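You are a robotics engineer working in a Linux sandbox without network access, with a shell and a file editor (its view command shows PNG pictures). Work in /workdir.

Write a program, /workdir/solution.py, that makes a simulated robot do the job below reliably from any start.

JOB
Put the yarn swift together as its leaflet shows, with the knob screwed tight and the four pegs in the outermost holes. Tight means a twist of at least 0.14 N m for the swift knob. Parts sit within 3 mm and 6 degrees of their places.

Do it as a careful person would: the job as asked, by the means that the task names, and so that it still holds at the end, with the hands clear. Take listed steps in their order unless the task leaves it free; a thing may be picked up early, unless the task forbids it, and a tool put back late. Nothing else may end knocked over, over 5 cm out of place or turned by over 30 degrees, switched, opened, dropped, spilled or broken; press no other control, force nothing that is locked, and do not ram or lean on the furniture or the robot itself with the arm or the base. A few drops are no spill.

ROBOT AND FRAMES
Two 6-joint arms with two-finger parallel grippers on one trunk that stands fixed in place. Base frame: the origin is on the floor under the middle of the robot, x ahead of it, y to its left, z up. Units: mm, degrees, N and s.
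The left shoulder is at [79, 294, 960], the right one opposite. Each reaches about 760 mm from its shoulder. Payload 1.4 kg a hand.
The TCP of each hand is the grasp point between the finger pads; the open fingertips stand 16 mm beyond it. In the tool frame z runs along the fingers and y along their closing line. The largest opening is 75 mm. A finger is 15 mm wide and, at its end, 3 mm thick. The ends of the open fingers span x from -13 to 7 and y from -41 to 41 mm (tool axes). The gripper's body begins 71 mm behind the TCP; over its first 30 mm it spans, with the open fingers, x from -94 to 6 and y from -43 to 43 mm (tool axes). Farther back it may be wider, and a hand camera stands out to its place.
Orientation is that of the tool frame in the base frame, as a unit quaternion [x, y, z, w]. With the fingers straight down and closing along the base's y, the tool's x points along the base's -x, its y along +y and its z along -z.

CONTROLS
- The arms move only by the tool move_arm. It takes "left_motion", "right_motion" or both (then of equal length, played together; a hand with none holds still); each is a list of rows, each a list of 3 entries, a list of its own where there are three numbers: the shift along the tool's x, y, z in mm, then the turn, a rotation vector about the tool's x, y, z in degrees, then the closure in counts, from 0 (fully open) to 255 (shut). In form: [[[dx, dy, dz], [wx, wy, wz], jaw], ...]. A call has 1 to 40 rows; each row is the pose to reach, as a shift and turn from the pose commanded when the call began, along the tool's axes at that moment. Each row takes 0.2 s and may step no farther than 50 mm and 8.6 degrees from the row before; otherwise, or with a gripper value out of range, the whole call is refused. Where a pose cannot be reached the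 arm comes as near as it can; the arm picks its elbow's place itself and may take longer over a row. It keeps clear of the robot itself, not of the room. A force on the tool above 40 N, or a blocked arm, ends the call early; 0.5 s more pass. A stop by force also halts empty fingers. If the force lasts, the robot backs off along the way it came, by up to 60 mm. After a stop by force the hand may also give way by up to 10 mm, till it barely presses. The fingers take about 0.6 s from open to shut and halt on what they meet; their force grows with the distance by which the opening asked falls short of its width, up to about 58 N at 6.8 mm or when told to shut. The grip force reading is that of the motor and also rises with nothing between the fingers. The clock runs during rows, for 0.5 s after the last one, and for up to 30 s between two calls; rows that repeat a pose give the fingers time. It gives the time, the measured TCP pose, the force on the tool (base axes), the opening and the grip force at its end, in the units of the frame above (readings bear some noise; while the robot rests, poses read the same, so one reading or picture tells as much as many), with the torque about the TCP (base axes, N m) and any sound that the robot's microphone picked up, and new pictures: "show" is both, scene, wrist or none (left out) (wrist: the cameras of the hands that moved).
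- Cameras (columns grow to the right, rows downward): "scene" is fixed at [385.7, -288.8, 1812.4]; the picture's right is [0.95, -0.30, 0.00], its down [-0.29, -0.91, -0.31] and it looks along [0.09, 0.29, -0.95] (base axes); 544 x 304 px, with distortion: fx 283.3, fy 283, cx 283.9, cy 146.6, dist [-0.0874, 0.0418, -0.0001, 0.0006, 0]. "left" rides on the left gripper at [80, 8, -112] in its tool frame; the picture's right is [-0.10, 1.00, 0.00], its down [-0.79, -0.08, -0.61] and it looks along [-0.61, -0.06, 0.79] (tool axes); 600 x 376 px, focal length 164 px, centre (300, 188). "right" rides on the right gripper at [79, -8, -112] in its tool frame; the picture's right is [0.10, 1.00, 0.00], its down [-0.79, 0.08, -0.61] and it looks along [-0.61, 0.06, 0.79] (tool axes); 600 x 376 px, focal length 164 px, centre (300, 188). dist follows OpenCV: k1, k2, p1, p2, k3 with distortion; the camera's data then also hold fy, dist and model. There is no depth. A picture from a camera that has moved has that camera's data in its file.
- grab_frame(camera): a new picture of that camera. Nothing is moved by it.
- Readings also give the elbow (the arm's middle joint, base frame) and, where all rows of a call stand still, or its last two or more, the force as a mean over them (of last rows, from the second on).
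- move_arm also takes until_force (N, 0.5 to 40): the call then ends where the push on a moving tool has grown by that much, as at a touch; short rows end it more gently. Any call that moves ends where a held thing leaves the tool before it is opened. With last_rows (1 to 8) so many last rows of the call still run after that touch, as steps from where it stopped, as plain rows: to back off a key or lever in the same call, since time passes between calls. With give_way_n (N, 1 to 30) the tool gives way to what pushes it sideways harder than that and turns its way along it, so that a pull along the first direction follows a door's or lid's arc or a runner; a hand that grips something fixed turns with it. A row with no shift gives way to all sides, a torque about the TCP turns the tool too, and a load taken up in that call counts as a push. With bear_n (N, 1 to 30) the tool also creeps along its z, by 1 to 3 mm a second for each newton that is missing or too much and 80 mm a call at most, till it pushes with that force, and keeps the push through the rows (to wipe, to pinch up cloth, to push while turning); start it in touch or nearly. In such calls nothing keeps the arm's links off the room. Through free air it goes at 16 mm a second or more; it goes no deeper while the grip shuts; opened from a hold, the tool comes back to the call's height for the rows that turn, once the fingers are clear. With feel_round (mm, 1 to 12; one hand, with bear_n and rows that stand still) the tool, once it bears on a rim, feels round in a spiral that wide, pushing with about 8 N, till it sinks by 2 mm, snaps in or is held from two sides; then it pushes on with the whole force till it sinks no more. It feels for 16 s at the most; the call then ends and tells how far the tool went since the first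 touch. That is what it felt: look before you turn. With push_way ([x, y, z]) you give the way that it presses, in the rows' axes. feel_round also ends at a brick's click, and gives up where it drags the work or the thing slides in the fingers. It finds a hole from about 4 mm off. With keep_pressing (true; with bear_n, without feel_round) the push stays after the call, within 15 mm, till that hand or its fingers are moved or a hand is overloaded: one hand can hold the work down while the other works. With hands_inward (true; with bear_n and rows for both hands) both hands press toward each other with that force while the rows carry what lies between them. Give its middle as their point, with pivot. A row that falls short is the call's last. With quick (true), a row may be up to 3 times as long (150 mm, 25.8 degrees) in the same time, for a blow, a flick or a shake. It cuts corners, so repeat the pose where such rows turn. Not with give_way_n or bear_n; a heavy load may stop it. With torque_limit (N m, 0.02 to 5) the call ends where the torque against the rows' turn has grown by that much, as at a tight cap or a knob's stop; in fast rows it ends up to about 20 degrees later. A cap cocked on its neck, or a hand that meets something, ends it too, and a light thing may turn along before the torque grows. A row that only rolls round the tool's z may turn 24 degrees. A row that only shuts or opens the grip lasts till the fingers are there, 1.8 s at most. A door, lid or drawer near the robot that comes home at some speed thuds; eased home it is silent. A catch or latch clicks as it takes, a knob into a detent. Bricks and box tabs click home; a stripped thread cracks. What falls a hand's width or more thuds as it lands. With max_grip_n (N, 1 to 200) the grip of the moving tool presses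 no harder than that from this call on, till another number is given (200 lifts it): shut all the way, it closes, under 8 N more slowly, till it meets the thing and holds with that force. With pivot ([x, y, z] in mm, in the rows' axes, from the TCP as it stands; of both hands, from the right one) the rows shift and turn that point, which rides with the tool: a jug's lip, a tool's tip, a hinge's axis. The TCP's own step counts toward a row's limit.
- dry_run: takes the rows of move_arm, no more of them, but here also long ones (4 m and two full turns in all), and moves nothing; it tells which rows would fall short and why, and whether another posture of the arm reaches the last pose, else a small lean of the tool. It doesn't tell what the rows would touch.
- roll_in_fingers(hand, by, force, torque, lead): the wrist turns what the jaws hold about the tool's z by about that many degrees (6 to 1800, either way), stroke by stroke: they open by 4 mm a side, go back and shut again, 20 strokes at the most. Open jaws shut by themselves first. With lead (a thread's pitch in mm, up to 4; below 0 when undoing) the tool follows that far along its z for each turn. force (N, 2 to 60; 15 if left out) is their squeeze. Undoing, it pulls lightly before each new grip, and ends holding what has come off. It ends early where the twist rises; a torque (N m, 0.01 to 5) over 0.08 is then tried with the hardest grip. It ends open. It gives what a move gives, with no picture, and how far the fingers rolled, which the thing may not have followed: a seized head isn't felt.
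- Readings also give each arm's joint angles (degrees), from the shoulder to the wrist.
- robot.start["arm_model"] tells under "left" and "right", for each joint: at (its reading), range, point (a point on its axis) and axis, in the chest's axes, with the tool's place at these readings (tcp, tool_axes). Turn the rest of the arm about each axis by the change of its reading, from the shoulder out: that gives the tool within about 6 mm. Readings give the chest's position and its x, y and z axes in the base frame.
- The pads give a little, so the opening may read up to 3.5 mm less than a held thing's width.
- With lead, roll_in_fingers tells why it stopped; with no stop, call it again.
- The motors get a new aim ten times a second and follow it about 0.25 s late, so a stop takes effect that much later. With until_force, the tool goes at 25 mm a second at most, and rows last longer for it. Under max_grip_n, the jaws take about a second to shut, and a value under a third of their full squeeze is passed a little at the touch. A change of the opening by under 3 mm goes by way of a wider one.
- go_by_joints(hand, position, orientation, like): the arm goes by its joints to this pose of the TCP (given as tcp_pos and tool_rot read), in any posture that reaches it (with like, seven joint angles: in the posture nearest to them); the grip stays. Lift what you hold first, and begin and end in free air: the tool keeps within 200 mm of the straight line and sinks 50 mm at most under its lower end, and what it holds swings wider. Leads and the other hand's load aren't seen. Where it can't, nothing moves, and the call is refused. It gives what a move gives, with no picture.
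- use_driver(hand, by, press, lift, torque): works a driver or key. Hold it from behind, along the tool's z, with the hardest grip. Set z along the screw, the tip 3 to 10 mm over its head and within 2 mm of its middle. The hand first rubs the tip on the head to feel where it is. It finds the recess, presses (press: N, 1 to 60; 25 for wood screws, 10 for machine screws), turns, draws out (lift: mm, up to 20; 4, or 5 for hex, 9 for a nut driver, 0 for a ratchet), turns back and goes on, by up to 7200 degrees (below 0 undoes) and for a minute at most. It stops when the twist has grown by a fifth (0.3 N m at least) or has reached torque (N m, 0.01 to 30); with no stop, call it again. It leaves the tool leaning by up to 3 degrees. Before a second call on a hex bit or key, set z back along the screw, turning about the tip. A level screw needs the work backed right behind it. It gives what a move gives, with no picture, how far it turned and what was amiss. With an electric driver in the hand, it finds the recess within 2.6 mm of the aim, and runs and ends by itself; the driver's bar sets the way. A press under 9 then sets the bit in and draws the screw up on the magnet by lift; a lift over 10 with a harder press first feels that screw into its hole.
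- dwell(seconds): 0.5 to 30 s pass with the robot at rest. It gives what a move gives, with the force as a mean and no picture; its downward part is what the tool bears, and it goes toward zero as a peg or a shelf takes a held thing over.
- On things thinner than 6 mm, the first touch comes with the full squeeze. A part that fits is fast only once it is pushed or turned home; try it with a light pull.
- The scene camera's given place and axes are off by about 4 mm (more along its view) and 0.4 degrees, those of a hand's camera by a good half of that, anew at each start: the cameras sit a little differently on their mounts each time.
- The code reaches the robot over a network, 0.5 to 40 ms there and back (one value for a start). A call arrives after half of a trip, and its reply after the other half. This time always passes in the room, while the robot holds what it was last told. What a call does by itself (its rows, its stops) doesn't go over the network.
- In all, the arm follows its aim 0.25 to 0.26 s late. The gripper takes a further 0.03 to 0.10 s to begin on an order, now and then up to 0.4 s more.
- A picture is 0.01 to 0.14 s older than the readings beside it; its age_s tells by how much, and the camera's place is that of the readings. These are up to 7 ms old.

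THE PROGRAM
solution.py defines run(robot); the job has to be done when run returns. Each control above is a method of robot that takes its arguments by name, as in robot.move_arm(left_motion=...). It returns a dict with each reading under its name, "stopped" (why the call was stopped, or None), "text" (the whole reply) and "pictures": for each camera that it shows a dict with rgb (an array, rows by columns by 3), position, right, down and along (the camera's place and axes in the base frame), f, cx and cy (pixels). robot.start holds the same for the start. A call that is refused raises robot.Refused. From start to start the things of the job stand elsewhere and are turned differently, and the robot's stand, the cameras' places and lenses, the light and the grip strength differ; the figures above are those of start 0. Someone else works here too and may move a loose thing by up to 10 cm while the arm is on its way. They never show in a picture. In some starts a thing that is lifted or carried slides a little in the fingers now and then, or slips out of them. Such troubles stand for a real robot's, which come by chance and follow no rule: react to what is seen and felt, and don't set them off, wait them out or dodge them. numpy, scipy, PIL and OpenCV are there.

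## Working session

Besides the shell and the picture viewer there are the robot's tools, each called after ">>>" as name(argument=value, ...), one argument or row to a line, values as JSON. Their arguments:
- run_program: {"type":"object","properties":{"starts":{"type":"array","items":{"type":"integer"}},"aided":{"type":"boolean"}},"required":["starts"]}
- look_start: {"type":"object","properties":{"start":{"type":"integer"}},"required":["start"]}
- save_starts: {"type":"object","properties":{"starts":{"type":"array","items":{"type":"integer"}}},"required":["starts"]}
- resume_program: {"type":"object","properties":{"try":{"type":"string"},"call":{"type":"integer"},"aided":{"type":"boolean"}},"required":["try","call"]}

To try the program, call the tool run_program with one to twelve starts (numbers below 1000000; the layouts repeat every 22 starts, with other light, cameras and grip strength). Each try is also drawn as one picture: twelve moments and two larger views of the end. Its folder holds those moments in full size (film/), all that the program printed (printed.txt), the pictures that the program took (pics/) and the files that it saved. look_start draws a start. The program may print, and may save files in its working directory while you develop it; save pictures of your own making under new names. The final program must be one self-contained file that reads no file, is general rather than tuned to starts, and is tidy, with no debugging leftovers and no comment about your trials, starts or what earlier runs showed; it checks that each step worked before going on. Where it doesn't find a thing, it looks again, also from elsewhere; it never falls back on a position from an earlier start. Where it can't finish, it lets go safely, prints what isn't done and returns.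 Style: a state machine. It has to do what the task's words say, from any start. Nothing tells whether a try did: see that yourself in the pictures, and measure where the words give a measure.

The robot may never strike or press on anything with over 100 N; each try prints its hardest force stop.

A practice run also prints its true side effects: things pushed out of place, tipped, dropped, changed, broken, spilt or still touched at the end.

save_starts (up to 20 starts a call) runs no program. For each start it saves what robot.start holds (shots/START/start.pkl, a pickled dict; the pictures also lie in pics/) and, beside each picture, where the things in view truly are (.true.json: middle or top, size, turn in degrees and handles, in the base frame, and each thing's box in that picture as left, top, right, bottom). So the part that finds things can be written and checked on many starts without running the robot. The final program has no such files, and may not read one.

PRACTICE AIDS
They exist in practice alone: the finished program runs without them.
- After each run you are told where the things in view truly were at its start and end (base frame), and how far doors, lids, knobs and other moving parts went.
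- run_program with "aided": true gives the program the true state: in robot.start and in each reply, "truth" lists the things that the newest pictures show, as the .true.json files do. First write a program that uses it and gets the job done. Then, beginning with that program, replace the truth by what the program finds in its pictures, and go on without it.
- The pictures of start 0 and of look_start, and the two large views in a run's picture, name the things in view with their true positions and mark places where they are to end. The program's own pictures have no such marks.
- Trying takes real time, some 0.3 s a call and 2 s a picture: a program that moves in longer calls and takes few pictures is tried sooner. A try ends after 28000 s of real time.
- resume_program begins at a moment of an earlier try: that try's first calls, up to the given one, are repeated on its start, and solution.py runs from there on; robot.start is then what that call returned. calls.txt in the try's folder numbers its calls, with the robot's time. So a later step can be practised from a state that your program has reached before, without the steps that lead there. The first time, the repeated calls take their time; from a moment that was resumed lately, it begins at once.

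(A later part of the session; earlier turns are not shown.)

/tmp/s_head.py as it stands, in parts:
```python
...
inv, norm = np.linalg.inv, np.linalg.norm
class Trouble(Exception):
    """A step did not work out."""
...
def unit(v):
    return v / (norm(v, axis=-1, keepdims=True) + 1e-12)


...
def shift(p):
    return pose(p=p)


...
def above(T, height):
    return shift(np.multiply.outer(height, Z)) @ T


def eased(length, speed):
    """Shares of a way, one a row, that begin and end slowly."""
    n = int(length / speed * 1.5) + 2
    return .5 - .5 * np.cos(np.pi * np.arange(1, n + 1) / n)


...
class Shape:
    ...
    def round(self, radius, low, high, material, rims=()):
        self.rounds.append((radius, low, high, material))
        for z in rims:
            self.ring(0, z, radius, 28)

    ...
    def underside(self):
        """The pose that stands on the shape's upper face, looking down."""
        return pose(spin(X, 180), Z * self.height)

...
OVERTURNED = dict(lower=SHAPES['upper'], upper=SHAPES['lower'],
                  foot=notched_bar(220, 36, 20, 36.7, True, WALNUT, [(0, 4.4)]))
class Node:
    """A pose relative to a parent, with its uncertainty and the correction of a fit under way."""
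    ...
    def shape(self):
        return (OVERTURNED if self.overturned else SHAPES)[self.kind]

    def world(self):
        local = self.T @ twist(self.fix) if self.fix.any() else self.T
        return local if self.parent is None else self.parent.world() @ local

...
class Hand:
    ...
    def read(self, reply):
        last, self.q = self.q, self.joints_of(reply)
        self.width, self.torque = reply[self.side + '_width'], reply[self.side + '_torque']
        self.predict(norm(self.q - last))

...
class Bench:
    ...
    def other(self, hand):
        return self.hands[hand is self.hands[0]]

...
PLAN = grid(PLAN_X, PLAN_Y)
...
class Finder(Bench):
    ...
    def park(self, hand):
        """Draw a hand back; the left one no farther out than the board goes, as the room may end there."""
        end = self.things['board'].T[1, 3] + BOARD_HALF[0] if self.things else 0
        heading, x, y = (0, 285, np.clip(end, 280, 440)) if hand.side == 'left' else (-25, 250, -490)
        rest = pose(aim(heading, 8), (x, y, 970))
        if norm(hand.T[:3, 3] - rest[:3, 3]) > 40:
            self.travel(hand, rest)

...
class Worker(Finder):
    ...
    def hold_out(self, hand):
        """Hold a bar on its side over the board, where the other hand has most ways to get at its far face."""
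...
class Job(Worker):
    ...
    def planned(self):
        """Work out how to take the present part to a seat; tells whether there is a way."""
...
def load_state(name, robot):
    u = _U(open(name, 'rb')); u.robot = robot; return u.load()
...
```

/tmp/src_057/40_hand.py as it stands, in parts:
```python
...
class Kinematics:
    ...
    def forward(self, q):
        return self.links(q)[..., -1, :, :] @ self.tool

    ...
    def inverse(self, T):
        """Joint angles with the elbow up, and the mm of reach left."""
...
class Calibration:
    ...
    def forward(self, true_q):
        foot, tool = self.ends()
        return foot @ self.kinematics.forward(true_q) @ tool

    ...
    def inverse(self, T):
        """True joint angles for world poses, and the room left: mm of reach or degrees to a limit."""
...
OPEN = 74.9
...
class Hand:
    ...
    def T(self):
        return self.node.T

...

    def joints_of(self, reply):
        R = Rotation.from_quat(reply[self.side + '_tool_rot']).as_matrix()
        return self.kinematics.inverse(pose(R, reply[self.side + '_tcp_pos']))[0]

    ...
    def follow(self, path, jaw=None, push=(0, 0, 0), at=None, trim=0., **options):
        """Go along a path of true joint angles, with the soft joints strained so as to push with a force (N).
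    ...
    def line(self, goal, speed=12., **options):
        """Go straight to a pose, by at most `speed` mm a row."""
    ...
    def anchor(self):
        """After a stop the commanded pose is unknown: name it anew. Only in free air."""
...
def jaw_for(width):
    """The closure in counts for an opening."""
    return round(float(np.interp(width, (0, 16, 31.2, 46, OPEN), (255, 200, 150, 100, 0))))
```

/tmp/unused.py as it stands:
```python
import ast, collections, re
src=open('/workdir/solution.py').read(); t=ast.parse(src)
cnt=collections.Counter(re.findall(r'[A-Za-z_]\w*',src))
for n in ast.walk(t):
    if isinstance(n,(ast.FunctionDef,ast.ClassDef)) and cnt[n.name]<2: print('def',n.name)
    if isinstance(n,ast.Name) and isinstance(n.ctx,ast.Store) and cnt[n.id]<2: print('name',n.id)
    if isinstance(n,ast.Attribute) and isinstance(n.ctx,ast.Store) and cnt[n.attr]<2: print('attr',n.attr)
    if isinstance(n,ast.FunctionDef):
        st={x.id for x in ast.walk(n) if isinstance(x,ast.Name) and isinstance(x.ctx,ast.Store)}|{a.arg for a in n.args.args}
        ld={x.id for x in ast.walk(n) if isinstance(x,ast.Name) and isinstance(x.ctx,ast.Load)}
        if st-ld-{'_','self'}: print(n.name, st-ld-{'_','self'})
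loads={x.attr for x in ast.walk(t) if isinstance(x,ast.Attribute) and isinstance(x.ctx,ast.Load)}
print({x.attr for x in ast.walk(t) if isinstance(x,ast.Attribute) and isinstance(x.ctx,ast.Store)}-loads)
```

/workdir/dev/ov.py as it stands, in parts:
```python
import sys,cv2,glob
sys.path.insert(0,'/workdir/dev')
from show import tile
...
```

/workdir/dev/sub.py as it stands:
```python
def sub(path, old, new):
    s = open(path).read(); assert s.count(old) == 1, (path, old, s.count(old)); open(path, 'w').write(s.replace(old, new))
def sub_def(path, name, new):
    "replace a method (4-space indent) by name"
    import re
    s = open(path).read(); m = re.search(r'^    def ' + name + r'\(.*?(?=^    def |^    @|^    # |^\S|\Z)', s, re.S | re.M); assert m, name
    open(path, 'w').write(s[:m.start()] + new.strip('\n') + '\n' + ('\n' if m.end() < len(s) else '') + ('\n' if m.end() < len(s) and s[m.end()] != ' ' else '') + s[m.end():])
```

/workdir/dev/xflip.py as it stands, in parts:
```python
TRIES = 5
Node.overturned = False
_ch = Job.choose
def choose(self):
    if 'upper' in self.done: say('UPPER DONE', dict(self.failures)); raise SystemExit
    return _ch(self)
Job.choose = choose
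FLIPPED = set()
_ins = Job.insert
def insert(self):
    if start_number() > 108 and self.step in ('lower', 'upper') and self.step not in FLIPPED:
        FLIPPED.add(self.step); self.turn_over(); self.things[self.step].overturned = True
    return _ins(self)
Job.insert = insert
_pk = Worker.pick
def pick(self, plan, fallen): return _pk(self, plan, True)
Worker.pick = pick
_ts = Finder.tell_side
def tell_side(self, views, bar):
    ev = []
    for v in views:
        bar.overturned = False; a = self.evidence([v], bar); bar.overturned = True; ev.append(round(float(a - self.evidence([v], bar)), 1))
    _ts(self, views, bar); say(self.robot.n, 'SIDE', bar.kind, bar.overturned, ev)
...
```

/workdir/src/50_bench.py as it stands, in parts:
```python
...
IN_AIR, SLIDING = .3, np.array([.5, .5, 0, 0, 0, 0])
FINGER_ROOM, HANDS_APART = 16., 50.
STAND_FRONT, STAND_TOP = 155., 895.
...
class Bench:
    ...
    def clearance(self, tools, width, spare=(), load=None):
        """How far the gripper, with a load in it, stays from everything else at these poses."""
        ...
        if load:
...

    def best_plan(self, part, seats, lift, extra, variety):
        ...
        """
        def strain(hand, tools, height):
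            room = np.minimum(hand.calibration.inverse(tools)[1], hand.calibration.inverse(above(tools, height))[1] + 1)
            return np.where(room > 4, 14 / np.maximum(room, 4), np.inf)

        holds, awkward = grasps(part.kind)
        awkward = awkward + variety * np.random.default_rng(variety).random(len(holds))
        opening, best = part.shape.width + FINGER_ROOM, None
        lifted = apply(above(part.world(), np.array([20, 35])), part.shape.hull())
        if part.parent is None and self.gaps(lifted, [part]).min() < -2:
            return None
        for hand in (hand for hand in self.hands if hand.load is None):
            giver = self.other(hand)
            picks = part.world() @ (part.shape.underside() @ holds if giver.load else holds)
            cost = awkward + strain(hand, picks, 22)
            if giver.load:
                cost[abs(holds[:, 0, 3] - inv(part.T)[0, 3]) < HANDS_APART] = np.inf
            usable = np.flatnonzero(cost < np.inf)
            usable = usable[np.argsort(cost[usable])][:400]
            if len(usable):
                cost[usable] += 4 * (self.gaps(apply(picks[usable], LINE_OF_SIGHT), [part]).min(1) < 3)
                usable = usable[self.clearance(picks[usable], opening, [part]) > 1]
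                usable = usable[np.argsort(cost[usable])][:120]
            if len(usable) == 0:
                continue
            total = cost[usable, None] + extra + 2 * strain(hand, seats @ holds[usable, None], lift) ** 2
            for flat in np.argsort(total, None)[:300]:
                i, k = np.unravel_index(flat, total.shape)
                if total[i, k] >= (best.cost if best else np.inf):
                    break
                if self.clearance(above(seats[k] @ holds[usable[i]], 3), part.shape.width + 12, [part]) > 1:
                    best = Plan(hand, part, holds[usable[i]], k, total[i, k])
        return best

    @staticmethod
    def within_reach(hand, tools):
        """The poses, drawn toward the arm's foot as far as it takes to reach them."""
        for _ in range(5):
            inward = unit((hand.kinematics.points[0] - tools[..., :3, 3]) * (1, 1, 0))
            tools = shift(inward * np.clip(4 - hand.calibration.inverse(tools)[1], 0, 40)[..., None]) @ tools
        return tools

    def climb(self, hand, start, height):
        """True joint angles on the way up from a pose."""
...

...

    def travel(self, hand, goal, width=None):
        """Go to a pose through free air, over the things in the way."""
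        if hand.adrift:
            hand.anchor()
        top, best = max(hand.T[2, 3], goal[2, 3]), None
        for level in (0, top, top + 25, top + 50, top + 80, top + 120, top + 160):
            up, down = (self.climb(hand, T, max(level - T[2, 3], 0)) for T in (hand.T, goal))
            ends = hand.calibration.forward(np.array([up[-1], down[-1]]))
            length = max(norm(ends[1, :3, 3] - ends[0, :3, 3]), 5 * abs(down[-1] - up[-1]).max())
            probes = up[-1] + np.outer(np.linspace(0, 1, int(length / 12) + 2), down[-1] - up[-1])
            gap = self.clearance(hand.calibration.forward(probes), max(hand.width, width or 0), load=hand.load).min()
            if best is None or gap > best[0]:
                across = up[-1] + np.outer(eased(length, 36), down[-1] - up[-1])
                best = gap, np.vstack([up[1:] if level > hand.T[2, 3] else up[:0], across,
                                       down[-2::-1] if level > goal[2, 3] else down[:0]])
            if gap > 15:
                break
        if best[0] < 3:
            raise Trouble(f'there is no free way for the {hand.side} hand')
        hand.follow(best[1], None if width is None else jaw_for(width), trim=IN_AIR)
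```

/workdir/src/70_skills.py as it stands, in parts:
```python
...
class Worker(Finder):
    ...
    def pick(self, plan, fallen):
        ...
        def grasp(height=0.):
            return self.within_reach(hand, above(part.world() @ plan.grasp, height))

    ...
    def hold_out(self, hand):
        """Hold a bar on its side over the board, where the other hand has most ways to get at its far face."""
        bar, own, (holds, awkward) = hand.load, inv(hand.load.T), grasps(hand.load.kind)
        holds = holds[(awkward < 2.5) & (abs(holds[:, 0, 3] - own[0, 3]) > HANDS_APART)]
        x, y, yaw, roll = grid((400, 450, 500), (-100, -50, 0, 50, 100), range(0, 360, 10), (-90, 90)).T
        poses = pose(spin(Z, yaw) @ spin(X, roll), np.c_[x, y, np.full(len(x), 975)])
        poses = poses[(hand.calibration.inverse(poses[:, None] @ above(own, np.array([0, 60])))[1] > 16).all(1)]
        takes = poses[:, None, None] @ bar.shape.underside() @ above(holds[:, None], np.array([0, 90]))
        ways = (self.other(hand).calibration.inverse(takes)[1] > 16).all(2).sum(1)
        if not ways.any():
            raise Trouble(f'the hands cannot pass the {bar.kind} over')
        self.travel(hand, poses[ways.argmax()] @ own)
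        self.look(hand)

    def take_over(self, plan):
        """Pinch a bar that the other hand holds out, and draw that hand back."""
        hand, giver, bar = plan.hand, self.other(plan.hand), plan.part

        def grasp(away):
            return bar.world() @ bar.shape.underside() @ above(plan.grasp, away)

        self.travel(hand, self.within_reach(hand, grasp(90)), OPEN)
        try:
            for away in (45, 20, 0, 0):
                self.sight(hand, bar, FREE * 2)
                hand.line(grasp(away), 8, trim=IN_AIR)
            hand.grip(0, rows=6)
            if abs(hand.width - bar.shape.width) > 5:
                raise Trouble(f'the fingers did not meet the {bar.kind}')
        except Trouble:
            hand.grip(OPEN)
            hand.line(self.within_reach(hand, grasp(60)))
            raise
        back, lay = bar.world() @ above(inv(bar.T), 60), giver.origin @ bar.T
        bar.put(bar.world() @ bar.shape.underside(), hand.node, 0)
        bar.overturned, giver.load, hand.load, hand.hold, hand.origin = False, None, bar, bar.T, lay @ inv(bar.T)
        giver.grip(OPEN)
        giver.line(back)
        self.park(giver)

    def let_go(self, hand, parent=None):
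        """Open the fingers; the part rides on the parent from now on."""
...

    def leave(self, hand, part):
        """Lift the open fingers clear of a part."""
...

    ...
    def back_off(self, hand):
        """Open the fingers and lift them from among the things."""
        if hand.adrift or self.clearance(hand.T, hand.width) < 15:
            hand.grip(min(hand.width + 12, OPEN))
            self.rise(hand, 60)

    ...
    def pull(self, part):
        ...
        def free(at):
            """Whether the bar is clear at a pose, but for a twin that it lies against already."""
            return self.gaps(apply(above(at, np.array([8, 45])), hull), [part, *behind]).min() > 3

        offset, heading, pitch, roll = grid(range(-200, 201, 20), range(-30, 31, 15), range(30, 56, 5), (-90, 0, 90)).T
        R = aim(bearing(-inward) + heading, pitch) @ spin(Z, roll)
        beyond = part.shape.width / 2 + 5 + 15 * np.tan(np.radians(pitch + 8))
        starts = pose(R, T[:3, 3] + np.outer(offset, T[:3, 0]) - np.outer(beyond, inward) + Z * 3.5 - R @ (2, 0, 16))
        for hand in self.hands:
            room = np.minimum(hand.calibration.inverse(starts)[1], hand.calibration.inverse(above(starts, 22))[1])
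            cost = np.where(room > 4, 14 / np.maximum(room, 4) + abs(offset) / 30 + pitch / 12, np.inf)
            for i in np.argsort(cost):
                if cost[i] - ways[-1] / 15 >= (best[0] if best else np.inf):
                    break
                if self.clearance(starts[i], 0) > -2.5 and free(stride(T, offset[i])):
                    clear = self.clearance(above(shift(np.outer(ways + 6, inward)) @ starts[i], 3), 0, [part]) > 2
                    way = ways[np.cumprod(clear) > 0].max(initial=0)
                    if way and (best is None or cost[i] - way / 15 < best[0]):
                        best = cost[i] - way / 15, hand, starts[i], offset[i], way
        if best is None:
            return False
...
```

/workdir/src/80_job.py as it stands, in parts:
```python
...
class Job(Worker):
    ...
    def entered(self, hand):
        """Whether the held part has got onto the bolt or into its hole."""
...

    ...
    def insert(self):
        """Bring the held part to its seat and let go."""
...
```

```bash
cd /workdir/src; grep SIDE ../runs/058_start103/printed.txt; cat > /tmp/e1.py <<'E'
import sys; sys.path.insert(0,'/workdir/dev')
from sub import *
sub('50_bench.py','''        def strain(hand, tools, height):
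            room = np.minimum(hand.calibration.inverse(tools)[1], hand.calibration.inverse(above(tools, height))[1] + 1)
            return np.where(room > 4, 14 / np.maximum(room, 4), np.inf)
''','''        def strain(hand, tools, way_in):
            room = np.minimum(*(hand.calibration.inverse(shift(k * way_in) @ tools)[1] + k for k in (0, 1)))
            return np.where(room > 4, 14 / np.maximum(room, 4), np.inf)
''')
sub('50_bench.py','''            cost = awkward + strain(hand, picks, 22)
''','''            cost = awkward + strain(hand, picks, part.world()[:3, 2] * -HANDOVER_WAY if giver.load else Z * 22)
''')
sub('50_bench.py','''strain(hand, seats @ holds[usable, None], lift)''','''strain(hand, seats @ holds[usable, None], Z * lift)''')
sub('50_bench.py','''FINGER_ROOM, HANDS_APART = 16., 50.''','''FINGER_ROOM, HANDS_APART, HANDOVER_WAY = 16., 50., 80.''')
sub_def('50_bench.py','within_reach','''    def within_reach(hand, tools):
        """The poses, drawn toward the arm's foot as far as that helps to reach them."""
        for _ in range(5):
            inward, room = unit((hand.kinematics.points[0] - tools[..., :3, 3]) * (1, 1, 0)), hand.room(tools)
            drawn = shift(inward * np.clip(4 - room, 0, 40)[..., None]) @ tools
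            tools = np.where((hand.room(drawn) > room)[..., None, None], drawn, tools)
        return tools
''')
sub_def('50_bench.py','travel','''    def travel(self, hand, goal, width=None):
        """Go to a pose through free air, over the things in the way; the fingers change once they are up there."""
        if hand.adrift:
            hand.anchor()
        top, best = max(hand.T[2, 3], goal[2, 3]), None
        widths = [hand.width] if width is None else [hand.width, width]
        for level in (0, top, top + 25, top + 50, top + 80, top + 120, top + 160):
            up, down = (self.climb(hand, T, max(level - T[2, 3], 0)) for T in (hand.T, goal))
            ends = hand.calibration.forward(np.array([up[-1], down[-1]]))
            length = max(norm(ends[1, :3, 3] - ends[0, :3, 3]), 5 * abs(down[-1] - up[-1]).max())
            probes = up[-1] + np.outer(np.linspace(0, 1, int(length / 12) + 2), down[-1] - up[-1])
            gap = min(self.clearance(hand.calibration.forward(probes), w, load=hand.load).min() for w in widths)
            if best is None or gap > best[0]:
                across = up[-1] + np.outer(eased(length, 36), down[-1] - up[-1])
                best = (gap, up[1:] if level > hand.T[2, 3] else up[:0],
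                        np.vstack([across, down[-2::-1] if level > goal[2, 3] else down[:0]]))
            if gap > 15:
                break
        gap, up, onward = best
        if gap < 3:
            raise Trouble(f'there is no free way for the {hand.side} hand')
        jaws = [hand.jaw] * len(up) + [hand.jaw if width is None else jaw_for(width)] * len(onward)
        hand.follow(np.vstack([up, onward]), jaws, trim=IN_AIR)
''')
sub('40_hand.py','''    def joints_of(self, reply):''','''    def room(self, tools):
        """How far the arm is from its limits at these poses."""
        return self.calibration.inverse(tools)[1]

    def joints_of(self, reply):''')
sub('70_skills.py','''above(holds[:, None], np.array([0, 90]))''','''above(holds[:, None], np.array([0, HANDOVER_WAY]))''')
sub('70_skills.py','''        self.travel(hand, self.within_reach(hand, grasp(90)), OPEN)
''','''        self.travel(hand, grasp(HANDOVER_WAY), OPEN)
''')
sub('70_skills.py','''            hand.line(self.within_reach(hand, grasp(60)))
            raise
''','''            hand.line(grasp(60))
            self.park(hand)
            raise
''')
sub('70_skills.py','''        if hand.adrift or self.clearance(hand.T, hand.width) < 15:''','''        if self.clearance(hand.T, hand.width) < (60 if hand.adrift else 15):''')
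sub('80_job.py','''        for hand in self.hands:
            part = hand.load
            if part and self.entered(hand):
                self.let_go(hand, self.holder)
                self.leave(hand, part)''','''        for hand in sorted(self.hands, key=lambda hand: hand.load is None):
            part = hand.load
            if part and self.entered(hand):
                self.let_go(hand, self.holder)
                self.leave(hand, part)''')
E
python /tmp/e1.py; grep -n "within_reach(hand, tools)" -B3 -A9 50_bench.py | head -30; grep -n "calibration.inverse(.*)\[1\]" *.py | cut -c1-170
```

```text
19 SIDE foot False [14.5, 11.0, 10.4]
110 SIDE lower True [-3.6, -2.0, -4.8]
173-        return best
174-
175-    @staticmethod
176:    def within_reach(hand, tools):
177-        """The poses, drawn toward the arm's foot as far as that helps to reach them."""
178-        for _ in range(5):
179-            inward, room = unit((hand.kinematics.points[0] - tools[..., :3, 3]) * (1, 1, 0)), hand.room(tools)
180-            drawn = shift(inward * np.clip(4 - room, 0, 40)[..., None]) @ tools
181-            tools = np.where((hand.room(drawn) > room)[..., None, None], drawn, tools)
182-        return tools
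183-
184-    def climb(self, hand, start, height):
185-        """True joint angles on the way up from a pose."""
40_hand.py:222:        return self.calibration.inverse(tools)[1]
50_bench.py:143:            room = np.minimum(*(hand.calibration.inverse(shift(k * way_in) @ tools)[1] + k for k in (0, 1)))
70_skills.py:73:        poses = poses[(hand.calibration.inverse(poses[:, None] @ above(own, np.array([0, 60])))[1] > 16).all(1)]
70_skills.py:75:        ways = (self.other(hand).calibration.inverse(takes)[1] > 16).all(2).sum(1)
70_skills.py:315:            room = np.minimum(hand.calibration.inverse(starts)[1], hand.calibration.inverse(above(starts, 22))[1])
70_skills.py:359:                room = np.minimum(hand.calibration.inverse(arc)[1].min(0),
70_skills.py:360:                                  hand.calibration.inverse(above(arc[[0, -1]], 25))[1].min(0))
70_skills.py:399:        room = np.minimum(hand.calibration.inverse(tools)[1], hand.calibration.inverse(above(tools, 20))[1] + 4)
```

```bash
cd /workdir/src; cat > /tmp/e2.py <<'E'
import sys; sys.path.insert(0,'/workdir/dev')
from sub import *
sub('50_bench.py','''np.minimum(*(hand.calibration.inverse(shift(k * way_in) @ tools)[1] + k for k in (0, 1)))''','''np.minimum(hand.room(tools), hand.room(shift(way_in) @ tools) + 1)''')
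sub('70_skills.py','''(hand.calibration.inverse(poses[:, None] @ above(own, np.array([0, 60])))[1] > 16)''','''(hand.room(poses[:, None] @ above(own, np.array([0, 60]))) > 16)''')
sub('70_skills.py','''(self.other(hand).calibration.inverse(takes)[1] > 16)''','''(self.other(hand).room(takes) > 16)''')
sub('70_skills.py','''np.minimum(hand.calibration.inverse(starts)[1], hand.calibration.inverse(above(starts, 22))[1])''','''np.minimum(hand.room(starts), hand.room(above(starts, 22)))''')
sub('70_skills.py','''np.minimum(hand.calibration.inverse(arc)[1].min(0),
                                  hand.calibration.inverse(above(arc[[0, -1]], 25))[1].min(0))''','''np.minimum(hand.room(arc).min(0), hand.room(above(arc[[0, -1]], 25)).min(0))''')
sub('70_skills.py','''np.minimum(hand.calibration.inverse(tools)[1], hand.calibration.inverse(above(tools, 20))[1] + 4)''','''np.minimum(hand.room(tools), hand.room(above(tools, 20)) + 4)''')
E
python /tmp/e2.py; cd /workdir; dev/mk dev/head.py >/dev/null; cp solution.py /tmp/s_head.py; cat > /tmp/t3.py <<'E'
exec(open('/tmp/s_head.py').read())
class R: pass
Node.overturned=False
import glob
for f in ['058_start112/state_90.pkl','058_start103/state_112.pkl','058_start103/state_103.pkl']+[f.split('runs/')[1] for r in ('109','118') for f in glob.glob(f'/workdir/runs/058_start{r}/state_*.pkl')]:
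    b=load_state('/workdir/runs/'+f,R())
    h=[h for h in b.hands if h.load]
    if not h or h[0].load.kind not in OVERTURNED: continue
    h=h[0]; t=time.time()
    def travel(hand,goal,width=None): hand.node.T=goal
    b.travel=travel; b.look=lambda h:None
    try:
        b.hold_out(h); ok=b.planned(); p=b.plan
        if ok:
            T=p.part.world()@p.part.shape.underside()@above(p.grasp,80)
            print(f,h.load.kind,'plan',p.hand.side,round(p.cost,1),p.hand.calibration.inverse(T)[0].round(0),p.hand.room(T).round(),round(time.time()-t,1))
        else: print(f,h.load.kind,'  NO PLAN')
    except Trouble as e: print('  ',e)
E
python /tmp/t3.py; dev/mk dev/head.py dev/full.py dev/xflip.py
```

```text
058_start103/state_112.pkl lower plan right 1.9 [ 21.  38. 117. -66.  21. -89.] 36.0 1.3
058_start109/state_102.pkl lower plan left 0.9 [ 20.  41. 110. -61.  51.  90.] 53.0 1.2
058_start109/state_207.pkl upper plan right 1.3 [ 25.  34. 126. -69.  55.  91.] 31.0 1.5
058_start109/state_21.pkl foot plan left 2.0 [ 17.  53.  87. -49.  27.  90.] 49.0 0.4
058_start109/state_117.pkl lower plan right 1.0 [ 18.  45. 105. -59.  28.  91.] 51.0 0.8
058_start109/state_191.pkl upper plan left 1.1 [ 20.  43. 107. -59.  50.  90.] 56.0 1.1
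058_start118/state_124.pkl lower plan right 2.2 [ 23.  31. 124. -62.  53.  87.] 49.0 1.0
058_start118/state_183.pkl upper plan left 1.0 [  7.  38. 118. -65.  37.  90.] 47.0 1.2
058_start118/state_109.pkl lower plan left 0.6 [ 14.  37. 119. -65.  45.  90.] 46.0 1.1
058_start118/state_21.pkl foot plan left 1.6 [ 20.  43. 107. -60.  50.  90.] 53.0 0.4
058_start118/state_199.pkl upper plan right 1.2 [ 23.  34. 125. -68.  53.  90.] 37.0 1.5
```

>>> run_program(
  starts=[112,103],
)

```text
start 112: the program ran to its end; ended at 430 s after 229 calls; force stops 0; side effects: none; picture: runs/059_start112/film.png
truly, at the start (base frame, mm): cross foot middle [472.0, -297.0, 759.0], turned -90.0 degrees; nylon spacer middle [470.0, -486.0, 751.0], turned 75.0 degrees; wooden washer middle [407.0, -216.0, 746.0], turned 119.0 degrees; swift arm middle [637.0, 3.0, 758.0], turned -90.0 degrees; swift arm middle [698.0, -57.0, 758.0], turned -90.0 degrees; skein peg middle [522.0, 303.0, 816.0], turned -90.0 degrees; skein peg middle [522.0, 253.0, 816.0], turned -90.0 degrees; skein peg middle [522.0, 203.0, 816.0], turned -90.0 degrees; skein peg middle [522.0, 153.0, 816.0], turned -90.0 degrees; swift knob middle [531.0, -154.0, 759.0], turned 151.0 degrees
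truly, at the end (base frame, mm): cross foot middle [519.0, -28.0, 759.0], turned -136.0 degrees; nylon spacer middle [519.0, -28.0, 780.0], turned 119.0 degrees; wooden washer middle [407.0, -216.0, 746.0], turned 119.0 degrees; swift arm middle [519.0, -28.0, 800.0], turned -104.0 degrees; swift arm middle [519.0, -28.0, 800.0], turned -14.0 degrees; skein peg middle [522.0, 303.0, 816.0], turned -90.0 degrees; skein peg middle [522.0, 253.0, 816.0], turned -90.0 degrees; skein peg middle [522.0, 203.0, 816.0], turned -90.0 degrees; skein peg middle [522.0, 153.0, 816.0], turned -90.0 degrees; swift knob middle [531.0, -154.0, 759.0], turned 151.0 degrees; swift base middle [519.0, -28.0, 790.0], turned -46.0 degrees; blue parts board middle [572.0, -27.0, 754.0], turned -90.0 degrees; yarn swift leaflet middle [886.0, 33.0, 873.0], turned -79.0 degrees
18 SIDE foot False [11.8, 9.6, 7.4]
86 SIDE lower False [2.2, 3.2, 2.7]
168 SIDE upper False [6.2, 5.5, 4.0, 3.1]
UPPER DONE {}

start 103: the program ran to its end; ended at 321 s after 192 calls; force stops 0; side effects: none; picture: runs/059_start103/film.png
truly, at the start (base frame, mm): cross foot middle [483.0, -397.0, 759.0], turned 95.0 degrees; nylon spacer middle [522.0, -179.0, 760.0], turned 97.0 degrees; wooden washer middle [423.0, -149.0, 755.0], turned -72.0 degrees; swift arm middle [637.0, 3.0, 758.0], turned -90.0 degrees; swift arm middle [698.0, -57.0, 758.0], turned -90.0 degrees; skein peg middle [522.0, 303.0, 816.0], turned -90.0 degrees; skein peg middle [522.0, 253.0, 816.0], turned -90.0 degrees; skein peg middle [522.0, 203.0, 816.0], turned -90.0 degrees; skein peg middle [522.0, 153.0, 816.0], turned -90.0 degrees; swift knob middle [638.0, -415.0, 759.0], turned 23.0 degrees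; swift base middle [522.0, -27.0, 790.0], turned -45.0 degrees; blue parts board middle [572.0, -27.0, 754.0], turned -90.0 degrees
truly, at the end (base frame, mm): cross foot middle [514.0, -20.0, 759.0], turned -136.0 degrees; nylon spacer middle [514.0, -20.0, 780.0], turned 111.0 degrees; wooden washer middle [423.0, -149.0, 755.0], turned -72.0 degrees; swift arm middle [515.0, -21.0, 800.0], turned -104.0 degrees; swift arm middle [515.0, -20.0, 802.0], turned -14.0 degrees; skein peg middle [522.0, 303.0, 816.0], turned -90.0 degrees; skein peg middle [522.0, 253.0, 816.0], turned -90.0 degrees; skein peg middle [522.0, 203.0, 816.0], turned -90.0 degrees; skein peg middle [522.0, 153.0, 816.0], turned -92.0 degrees; swift knob middle [638.0, -415.0, 759.0], turned 23.0 degrees; swift base middle [514.0, -21.0, 790.0], turned -46.0 degrees; blue parts board middle [572.0, -27.0, 754.0], turned -90.0 degrees; yarn swift leaflet middle [895.0, 72.0, 873.0], turned -81.0 degrees
19 SIDE foot False [12.3, 11.1, 8.5]
89 SIDE lower False [3.5, 3.7, 2.3, 1.8]
147 SIDE upper False [5.2, 3.6, 2.0]
UPPER DONE {}
```

```bash
cd /workdir; dev/mk; python /tmp/unused.py; awk 'length>120' solution.py; wc -l solution.py; head -32 solution.py; grep -n "print(\|open(" solution.py; cp solution.py /tmp/solution_060.py; rm -rf /tmp/src_060; cp -r src /tmp/src_060
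```

```text
edges {'things', 'of'}
set()
2088 solution.py
"""Puts a yarn swift together as its leaflet shows.

The leaflet's order: the foot across the base, then spacer, lower arm, upper arm and washer onto the
bolt, the knob screwed tight, and a peg into each outermost hole. `Job` is the state machine:

    begin -> choose -> fetch (<-> bring_in_reach) -> insert (<-> turn_over) -> verify -> choose
             choose -> screw_down | inspect -> choose
             choose -> withdraw, when nothing is left to do
    a trouble in any state -> recover, and after too many -> give_up -> withdraw

The joints are soft and their readings lie, so all places are measured with the hand cameras:
each picture is matched against the edges of the known parts, which corrects both the places of
the parts and an error model of the arm. Units are mm and degrees; poses are 4 x 4 matrices in a
world frame that is tied to the parts board.
"""
import collections
import contextlib
import copy
import itertools

import cv2
import numpy as np
from scipy.spatial.transform import Rotation

X, Y, Z = np.eye(3)
inv, norm = np.linalg.inv, np.linalg.norm


class Trouble(Exception):
    """A step did not work out."""


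1850:            print(f'Not done: {", ".join(self.left_to_do())}; {self.trouble}.')
```

>>> run_program(
  starts=[119,120,121,122,123,124,125,126,127,128],
)

```text
start 119: the program ran to its end; ended at 802 s after 457 calls; force stops 0; side effects: none; picture: runs/060_start119/film.png
truly, at the start (base frame, mm): cross foot middle [362.0, -384.0, 757.0], turned -83.0 degrees; nylon spacer middle [459.0, -328.0, 760.0], turned 30.0 degrees; wooden washer middle [350.0, -200.0, 746.0], turned 112.0 degrees; swift arm middle [587.0, -47.0, 758.0], turned -90.0 degrees; swift arm middle [648.0, -107.0, 758.0], turned -90.0 degrees; skein peg middle [472.0, 253.0, 816.0], turned -90.0 degrees; skein peg middle [472.0, 203.0, 816.0], turned -90.0 degrees; skein peg middle [472.0, 153.0, 816.0], turned -90.0 degrees; skein peg middle [472.0, 103.0, 816.0], turned -90.0 degrees; swift knob middle [535.0, -218.0, 759.0], turned -65.0 degrees; swift base middle [472.0, -77.0, 790.0], turned -45.0 degrees; blue parts board middle [522.0, -77.0, 754.0], turned -90.0 degrees
truly, at the end (base frame, mm): cross foot middle [459.0, -83.0, 759.0], turned 44.0 degrees; nylon spacer middle [459.0, -83.0, 780.0], turned 89.0 degrees; wooden washer middle [459.0, -83.0, 815.0], turned 140.0 degrees; swift arm middle [459.0, -83.0, 800.0], turned -137.0 degrees; swift arm middle [459.0, -83.0, 800.0], turned 133.0 degrees; skein peg middle [596.0, -229.0, 856.0], turned -176.0 degrees; skein peg middle [313.0, -219.0, 856.0], turned -171.0 degrees; skein peg middle [606.0, 53.0, 856.0], turned -129.0 degrees; skein peg middle [322.0, 63.0, 856.0], turned 167.0 degrees; swift knob middle [459.0, -83.0, 832.0], turned -27.0 degrees

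start 120: the program ran to its end; ended at 988 s after 549 calls; force stops 0; side effects: swift peg on the floor; picture: runs/060_start120/film.png
truly, at the start (base frame, mm): cross foot middle [422.0, -347.0, 759.0], turned -90.0 degrees; nylon spacer middle [557.0, -306.0, 760.0], turned 114.0 degrees; wooden washer middle [347.0, -174.0, 746.0], turned -112.0 degrees; swift arm middle [587.0, -47.0, 758.0], turned -90.0 degrees; swift arm middle [648.0, -107.0, 758.0], turned -90.0 degrees; skein peg middle [472.0, 253.0, 816.0], turned -90.0 degrees; skein peg middle [472.0, 203.0, 816.0], turned -90.0 degrees; skein peg middle [472.0, 153.0, 816.0], turned -90.0 degrees; skein peg middle [472.0, 103.0, 816.0], turned -90.0 degrees; swift knob middle [531.0, -415.0, 759.0], turned 11.0 degrees; swift base middle [472.0, -77.0, 790.0], turned -45.0 degrees; blue parts board middle [522.0, -77.0, 754.0], turned -90.0 degrees
truly, at the end (base frame, mm): cross foot middle [467.0, -79.0, 759.0], turned 44.0 degrees; nylon spacer middle [467.0, -79.0, 780.0], turned 128.0 degrees; wooden washer middle [467.0, -79.0, 815.0], turned -86.0 degrees; swift arm middle [466.0, -80.0, 800.0], turned -138.0 degrees; swift arm middle [466.0, -80.0, 800.0], turned 133.0 degrees; skein peg middle [603.0, -226.0, 856.0], turned 121.0 degrees; skein peg middle [319.0, -214.0, 856.0], turned -171.0 degrees; skein peg middle [614.0, 55.0, 856.0], turned -37.0 degrees; swift knob middle [467.0, -79.0, 832.0], turned 77.0 degrees
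Not done: inspection; the peg1 does not show in its place.

start 121: the program ran to its end; ended at 847 s after 469 calls; force stops 0; side effects: none; picture: runs/060_start121/film.png
truly, at the start (base frame, mm): cross foot middle [448.0, -322.0, 759.0], turned -55.0 degrees; nylon spacer middle [577.0, -289.0, 760.0], turned 125.0 degrees; wooden washer middle [579.0, -187.0, 755.0], turned 44.0 degrees; swift arm middle [587.0, 103.0, 758.0], turned -90.0 degrees; swift arm middle [648.0, 43.0, 758.0], turned -90.0 degrees; skein peg middle [472.0, 403.0, 816.0], turned -90.0 degrees; skein peg middle [472.0, 353.0, 816.0], turned -90.0 degrees; skein peg middle [472.0, 303.0, 816.0], turned -90.0 degrees; skein peg middle [472.0, 253.0, 816.0], turned -90.0 degrees; swift knob middle [637.0, -243.0, 759.0], turned -115.0 degrees; swift base middle [472.0, 73.0, 790.0], turned -45.0 degrees; blue parts board middle [522.0, 73.0, 754.0], turned -90.0 degrees
truly, at the end (base frame, mm): cross foot middle [467.0, 70.0, 759.0], turned 44.0 degrees; nylon spacer middle [467.0, 70.0, 780.0], turned -177.0 degrees; wooden washer middle [467.0, 70.0, 815.0], turned 103.0 degrees; swift arm middle [467.0, 69.0, 800.0], turned -47.0 degrees; swift arm middle [467.0, 69.0, 800.0], turned 44.0 degrees; skein peg middle [612.0, 207.0, 856.0], turned -30.0 degrees; skein peg middle [604.0, -76.0, 856.0], turned -151.0 degrees; skein peg middle [322.0, -68.0, 856.0], turned -80.0 degrees; skein peg middle [329.0, 214.0, 856.0], turned -136.0 degrees; swift knob middle [467.0, 70.0, 832.0], turned -25.0 degrees

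start 122: the program ran to its end; ended at 873 s after 493 calls; force stops 0; side effects: none; picture: runs/060_start122/film.png
truly, at the start (base frame, mm): cross foot middle [422.0, -347.0, 759.0], turned -90.0 degrees; nylon spacer middle [486.0, -243.0, 760.0], turned -90.0 degrees; wooden washer middle [368.0, -399.0, 753.0], turned -54.0 degrees; swift arm middle [587.0, -47.0, 758.0], turned -90.0 degrees; swift arm middle [648.0, -107.0, 758.0], turned -90.0 degrees; skein peg middle [472.0, 253.0, 816.0], turned -90.0 degrees; skein peg middle [472.0, 203.0, 816.0], turned -90.0 degrees; skein peg middle [472.0, 153.0, 816.0], turned -90.0 degrees; skein peg middle [472.0, 103.0, 816.0], turned -90.0 degrees; swift knob middle [576.0, -432.0, 759.0], turned -112.0 degrees; swift base middle [472.0, -77.0, 790.0], turned -45.0 degrees; blue parts board middle [522.0, -77.0, 754.0], turned -90.0 degrees
truly, at the end (base frame, mm): cross foot middle [463.0, -81.0, 759.0], turned 44.0 degrees; nylon spacer middle [464.0, -81.0, 780.0], turned -59.0 degrees; wooden washer middle [463.0, -82.0, 815.0], turned 17.0 degrees; swift arm middle [464.0, -81.0, 800.0], turned -138.0 degrees; swift arm middle [464.0, -81.0, 800.0], turned 133.0 degrees; skein peg middle [600.0, -228.0, 856.0], turned 143.0 degrees; skein peg middle [316.0, -216.0, 856.0], turned 55.0 degrees; skein peg middle [611.0, 53.0, 856.0], turned -107.0 degrees; skein peg middle [328.0, 66.0, 856.0], turned -81.0 degrees; swift knob middle [464.0, -81.0, 832.0], turned -45.0 degrees
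truly, parts that move: cream kit box right lid wing turns from 90 (shut) to 0 (open) degrees: 0 at the start, 0 to 0 on the way, 0 at the end; cream kit box right back ear turns from 90 (shut) to 0 (open) degrees: 0 at the start, 0 to 0 on the way, 0 at the end; cream kit box right side turns from 90 (shut) to 0 (open) degrees: 0 at the start, 0 to 0 on the way, 0 at the end; cream kit box back wall turns from 90 (shut) to 0 (open) degrees: -0 at the start, -0 to -0 on the way, -0 at the end

start 123: the program ran to its end; ended at 760 s after 426 calls; force stops 0; side effects: none; picture: runs/060_start123/film.png
truly, at the start (base frame, mm): cross foot middle [403.0, -267.0, 759.0], turned -95.0 degrees; nylon spacer middle [627.0, -279.0, 760.0], turned -108.0 degrees; wooden washer middle [477.0, -353.0, 755.0], turned -117.0 degrees; swift arm middle [587.0, 53.0, 758.0], turned -90.0 degrees; swift arm middle [648.0, -7.0, 758.0], turned -90.0 degrees; skein peg middle [472.0, 353.0, 816.0], turned -90.0 degrees; skein peg middle [472.0, 303.0, 816.0], turned -90.0 degrees; skein peg middle [472.0, 253.0, 816.0], turned -90.0 degrees; skein peg middle [472.0, 203.0, 816.0], turned -90.0 degrees; swift knob middle [591.0, -344.0, 759.0], turned -149.0 degrees; swift base middle [472.0, 23.0, 790.0], turned -45.0 degrees; blue parts board middle [522.0, 23.0, 754.0], turned -90.0 degrees
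truly, at the end (base frame, mm): cross foot middle [468.0, 18.0, 759.0], turned -137.0 degrees; nylon spacer middle [468.0, 18.0, 780.0], turned -75.0 degrees; wooden washer middle [468.0, 19.0, 815.0], turned -135.0 degrees; swift arm middle [467.0, 19.0, 800.0], turned -137.0 degrees; swift arm middle [467.0, 19.0, 800.0], turned 133.0 degrees; skein peg middle [604.0, -128.0, 856.0], turned 164.0 degrees; skein peg middle [321.0, -117.0, 856.0], turned 167.0 degrees; skein peg middle [331.0, 165.0, 856.0], turned -151.0 degrees; skein peg middle [614.0, 155.0, 856.0], turned 176.0 degrees; swift knob middle [468.0, 18.0, 832.0], turned -88.0 degrees

start 124: the program ran to its end; ended at 920 s after 538 calls; force stops 0; side effects: none; picture: runs/060_start124/film.png
truly, at the start (base frame, mm): cross foot middle [532.0, -306.0, 759.0], turned 13.0 degrees; nylon spacer middle [521.0, -225.0, 760.0], turned -130.0 degrees; wooden washer middle [548.0, -417.0, 755.0], turned -84.0 degrees; swift arm middle [637.0, 3.0, 758.0], turned -90.0 degrees; swift arm middle [698.0, -57.0, 758.0], turned -90.0 degrees; skein peg middle [522.0, 303.0, 816.0], turned -90.0 degrees; skein peg middle [522.0, 253.0, 816.0], turned -90.0 degrees; skein peg middle [522.0, 203.0, 816.0], turned -90.0 degrees; skein peg middle [522.0, 153.0, 816.0], turned -90.0 degrees; swift knob middle [404.0, -198.0, 750.0], turned 160.0 degrees
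truly, at the end (base frame, mm): cross foot middle [511.0, -30.0, 759.0], turned 43.0 degrees; nylon spacer middle [511.0, -30.0, 780.0], turned -96.0 degrees; wooden washer middle [510.0, -30.0, 815.0], turned 26.0 degrees; swift arm middle [510.0, -30.0, 800.0], turned -47.0 degrees; swift arm middle [510.0, -30.0, 800.0], turned -137.0 degrees; skein peg middle [655.0, 108.0, 856.0], turned 78.0 degrees; skein peg middle [645.0, -177.0, 856.0], turned 141.0 degrees; skein peg middle [375.0, 118.0, 856.0], turned -102.0 degrees; skein peg middle [365.0, -167.0, 856.0], turned 31.0 degrees; swift knob middle [511.0, -30.0, 832.0], turned -128.0 degrees

start 125: the program ran to its end; ended at 866 s after 498 calls; force stops 0; side effects: none; picture: runs/060_start125/film.png
truly, at the start (base frame, mm): cross foot middle [483.0, -397.0, 759.0], turned 95.0 degrees; nylon spacer middle [522.0, -179.0, 760.0], turned 97.0 degrees; wooden washer middle [423.0, -149.0, 755.0], turned -72.0 degrees; swift arm middle [637.0, 3.0, 758.0], turned -90.0 degrees; swift arm middle [698.0, -57.0, 758.0], turned -90.0 degrees; skein peg middle [522.0, 303.0, 816.0], turned -90.0 degrees; skein peg middle [522.0, 253.0, 816.0], turned -90.0 degrees; skein peg middle [522.0, 203.0, 816.0], turned -90.0 degrees; skein peg middle [522.0, 153.0, 816.0], turned -90.0 degrees; swift knob middle [638.0, -415.0, 759.0], turned 23.0 degrees
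truly, at the end (base frame, mm): cross foot middle [511.0, -25.0, 759.0], turned -136.0 degrees; nylon spacer middle [511.0, -25.0, 780.0], turned 127.0 degrees; wooden washer middle [511.0, -25.0, 815.0], turned 43.0 degrees; swift arm middle [511.0, -26.0, 800.0], turned -46.0 degrees; swift arm middle [511.0, -25.0, 800.0], turned 44.0 degrees; skein peg middle [656.0, 113.0, 856.0], turned -34.0 degrees; skein peg middle [649.0, -170.0, 856.0], turned -125.0 degrees; skein peg middle [373.0, 119.0, 856.0], turned -13.0 degrees; skein peg middle [367.0, -164.0, 856.0], turned -119.0 degrees; swift knob middle [511.0, -25.0, 832.0], turned 78.0 degrees

start 126: the program ran to its end; ended at 764 s after 441 calls; force stops 0; side effects: none; picture: runs/060_start126/film.png
truly, at the start (base frame, mm): cross foot middle [422.0, -247.0, 759.0], turned -90.0 degrees; nylon spacer middle [585.0, -221.0, 760.0], turned -85.0 degrees; wooden washer middle [525.0, -123.0, 755.0], turned -11.0 degrees; swift arm middle [587.0, 53.0, 758.0], turned -90.0 degrees; swift arm middle [648.0, -7.0, 758.0], turned -90.0 degrees; skein peg middle [472.0, 353.0, 816.0], turned -90.0 degrees; skein peg middle [472.0, 303.0, 816.0], turned -90.0 degrees; skein peg middle [472.0, 253.0, 816.0], turned -90.0 degrees; skein peg middle [472.0, 203.0, 816.0], turned -90.0 degrees; swift knob middle [623.0, -311.0, 759.0], turned -87.0 degrees
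truly, at the end (base frame, mm): cross foot middle [467.0, 21.0, 759.0], turned -136.0 degrees; nylon spacer middle [467.0, 21.0, 780.0], turned -65.0 degrees; wooden washer middle [467.0, 20.0, 815.0], turned -31.0 degrees; swift arm middle [467.0, 21.0, 800.0], turned -136.0 degrees; swift arm middle [467.0, 21.0, 800.0], turned 133.0 degrees; skein peg middle [603.0, -125.0, 856.0], turned 167.0 degrees; skein peg middle [322.0, -117.0, 856.0], turned 146.0 degrees; skein peg middle [330.0, 166.0, 856.0], turned -147.0 degrees; skein peg middle [612.0, 158.0, 856.0], turned -159.0 degrees; swift knob middle [467.0, 21.0, 832.0], turned -25.0 degrees

start 127: the program ran to its end; ended at 838 s after 467 calls; force stops 0; side effects: none; picture: runs/060_start127/film.png
truly, at the start (base frame, mm): cross foot middle [476.0, -322.0, 759.0], turned -111.0 degrees; nylon spacer middle [355.0, -234.0, 755.0], turned 34.0 degrees; wooden washer middle [715.0, -241.0, 746.0], turned -66.0 degrees; swift arm middle [587.0, -47.0, 758.0], turned -90.0 degrees; swift arm middle [648.0, -107.0, 758.0], turned -90.0 degrees; skein peg middle [472.0, 253.0, 816.0], turned -90.0 degrees; skein peg middle [472.0, 203.0, 816.0], turned -90.0 degrees; skein peg middle [472.0, 153.0, 816.0], turned -90.0 degrees; skein peg middle [472.0, 103.0, 816.0], turned -90.0 degrees; swift knob middle [577.0, -431.0, 759.0], turned 43.0 degrees; swift base middle [472.0, -77.0, 790.0], turned -45.0 degrees; blue parts board middle [522.0, -77.0, 754.0], turned -90.0 degrees
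truly, at the end (base frame, mm): cross foot middle [465.0, -81.0, 759.0], turned -137.0 degrees; nylon spacer middle [465.0, -81.0, 780.0], turned 98.0 degrees; wooden washer middle [465.0, -82.0, 815.0], turned -51.0 degrees; swift arm middle [465.0, -82.0, 800.0], turned -137.0 degrees; swift arm middle [465.0, -82.0, 800.0], turned 133.0 degrees; skein peg middle [600.0, -229.0, 856.0], turned 131.0 degrees; skein peg middle [318.0, -217.0, 856.0], turned -37.0 degrees; skein peg middle [612.0, 53.0, 856.0], turned 81.0 degrees; skein peg middle [330.0, 65.0, 856.0], turned 121.0 degrees; swift knob middle [465.0, -81.0, 832.0], turned 109.0 degrees

start 128: the program ran to its end; ended at 807 s after 453 calls; force stops 0; side effects: none; picture: runs/060_start128/film.png
truly, at the start (base frame, mm): cross foot middle [448.0, -185.0, 759.0], turned 152.0 degrees; nylon spacer middle [474.0, -60.0, 760.0], turned 98.0 degrees; wooden washer middle [478.0, -331.0, 753.0], turned 27.0 degrees; swift arm middle [587.0, 103.0, 758.0], turned -90.0 degrees; swift arm middle [648.0, 43.0, 758.0], turned -90.0 degrees; skein peg middle [472.0, 403.0, 816.0], turned -90.0 degrees; skein peg middle [472.0, 353.0, 816.0], turned -90.0 degrees; skein peg middle [472.0, 303.0, 816.0], turned -90.0 degrees; skein peg middle [472.0, 253.0, 816.0], turned -90.0 degrees; swift knob middle [600.0, -174.0, 759.0], turned 82.0 degrees
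truly, at the end (base frame, mm): cross foot middle [466.0, 71.0, 759.0], turned -136.0 degrees; nylon spacer middle [466.0, 70.0, 780.0], turned 122.0 degrees; wooden washer middle [466.0, 70.0, 815.0], turned -179.0 degrees; swift arm middle [466.0, 71.0, 800.0], turned -47.0 degrees; swift arm middle [466.0, 71.0, 800.0], turned 43.0 degrees; skein peg middle [611.0, 208.0, 856.0], turned -101.0 degrees; skein peg middle [604.0, -75.0, 856.0], turned -60.0 degrees; skein peg middle [321.0, -67.0, 856.0], turned -19.0 degrees; skein peg middle [328.0, 216.0, 856.0], turned -147.0 degrees; swift knob middle [466.0, 70.0, 832.0], turned 139.0 degrees; teal t-shirt middle [611.0, -675.0, 759.0], its own corners (two of the hem, then the upper outer ends) [[630.0, -682.0, 741.0], [592.0, -621.0, 741.0], [572.0, -586.0, 747.0], [687.0, -754.0, 741.0]], the middle of its top edge [610.0, -549.0, 742.0], 26% lying open
```

```bash
cd /workdir; cmp solution.py /tmp/solution_060.py && echo same; cat /tmp/tq.py; python /tmp/tq.py 060; ls runs/060_start120 runs/060_start120/film; head -5 runs/060_start120/calls.txt | cut -c1-250; cat /tmp/sheet.py
```

```text
same
import pickle, sys, glob, numpy as np, re
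def read(path):
    out=[]
    with open(path,'rb') as f:
        try:
            while True: out.append(pickle.load(f))
        except EOFError: return out
for d in sorted(glob.glob(f'runs/{sys.argv[1]}_*')):
    L=open(d+'/log.txt').read()
    m=re.search(r'== (\d+) \S+ screw_down.*?== (\d+) ',L,re.S)
    if not m: continue
    a,b=map(int,m.groups())
    R=[r for r in read(d+'/replies.pkl') if a<r[0]<=b and r[1]=='move_arm']
    side='right' if 'right_motion' in R[-1][2] else 'left'
    tq=[(r[3][side+'_torque'][2]) for r in R if r[3][side+'_width']<36 and 'max_grip_n' not in r[2]]
    print(d[5:], side[0], 'idle med %.3f sd %.3f'%(np.median(tq[:-8]),np.std(tq[:-8])), 'last', tq[-9:])
runs/060_start120:
calls.txt
film
film.png
pics
printed.txt
solution.py

runs/060_start120/film:
00_0s.png
01_27s.png
02_78s.png
03_104s.png
04_146s.png
05_220s.png
06_322s.png
07_451s.png
08_622s.png
09_736s.png
10_860s.png
11_988s.png
1 0.1 s grab_frame
2 3.1 s move_arm
3 6.7 s move_arm
4 6.7 s grab_frame
5 14.8 s move_arm
import sys,glob,cv2,numpy as np,os
run,a,b,step,cols=sys.argv[1],*map(int,sys.argv[2:6])
fs=[f for f in sorted(glob.glob(f'/workdir/runs/{run}/pics/*.png')) if a<=int(os.path.basename(f)[:3])<=b and 'scene' not in f][::step]
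ims=[]
for f in fs:
    im=cv2.imread(f)[::-1,::-1][20:330,120:480].copy(); cv2.putText(im,os.path.basename(f)[:5],(3,20),0,.7,(0,0,255),2); ims.append(im)
ims+=[ims[0]*0]*(-len(ims)%cols)
cv2.imwrite('/workdir/v/s.png',np.vstack([np.hstack(ims[i:i+cols]) for i in range(0,len(ims),cols)]))Traceback (most recent call last):
  File "/tmp/tq.py", line 9, in <module>
    L=open(d+'/log.txt').read()
      ~~~~^^^^^^^^^^^^^^
FileNotFoundError: [Errno 2] No such file or directory: 'runs/060_start119/log.txt'
```

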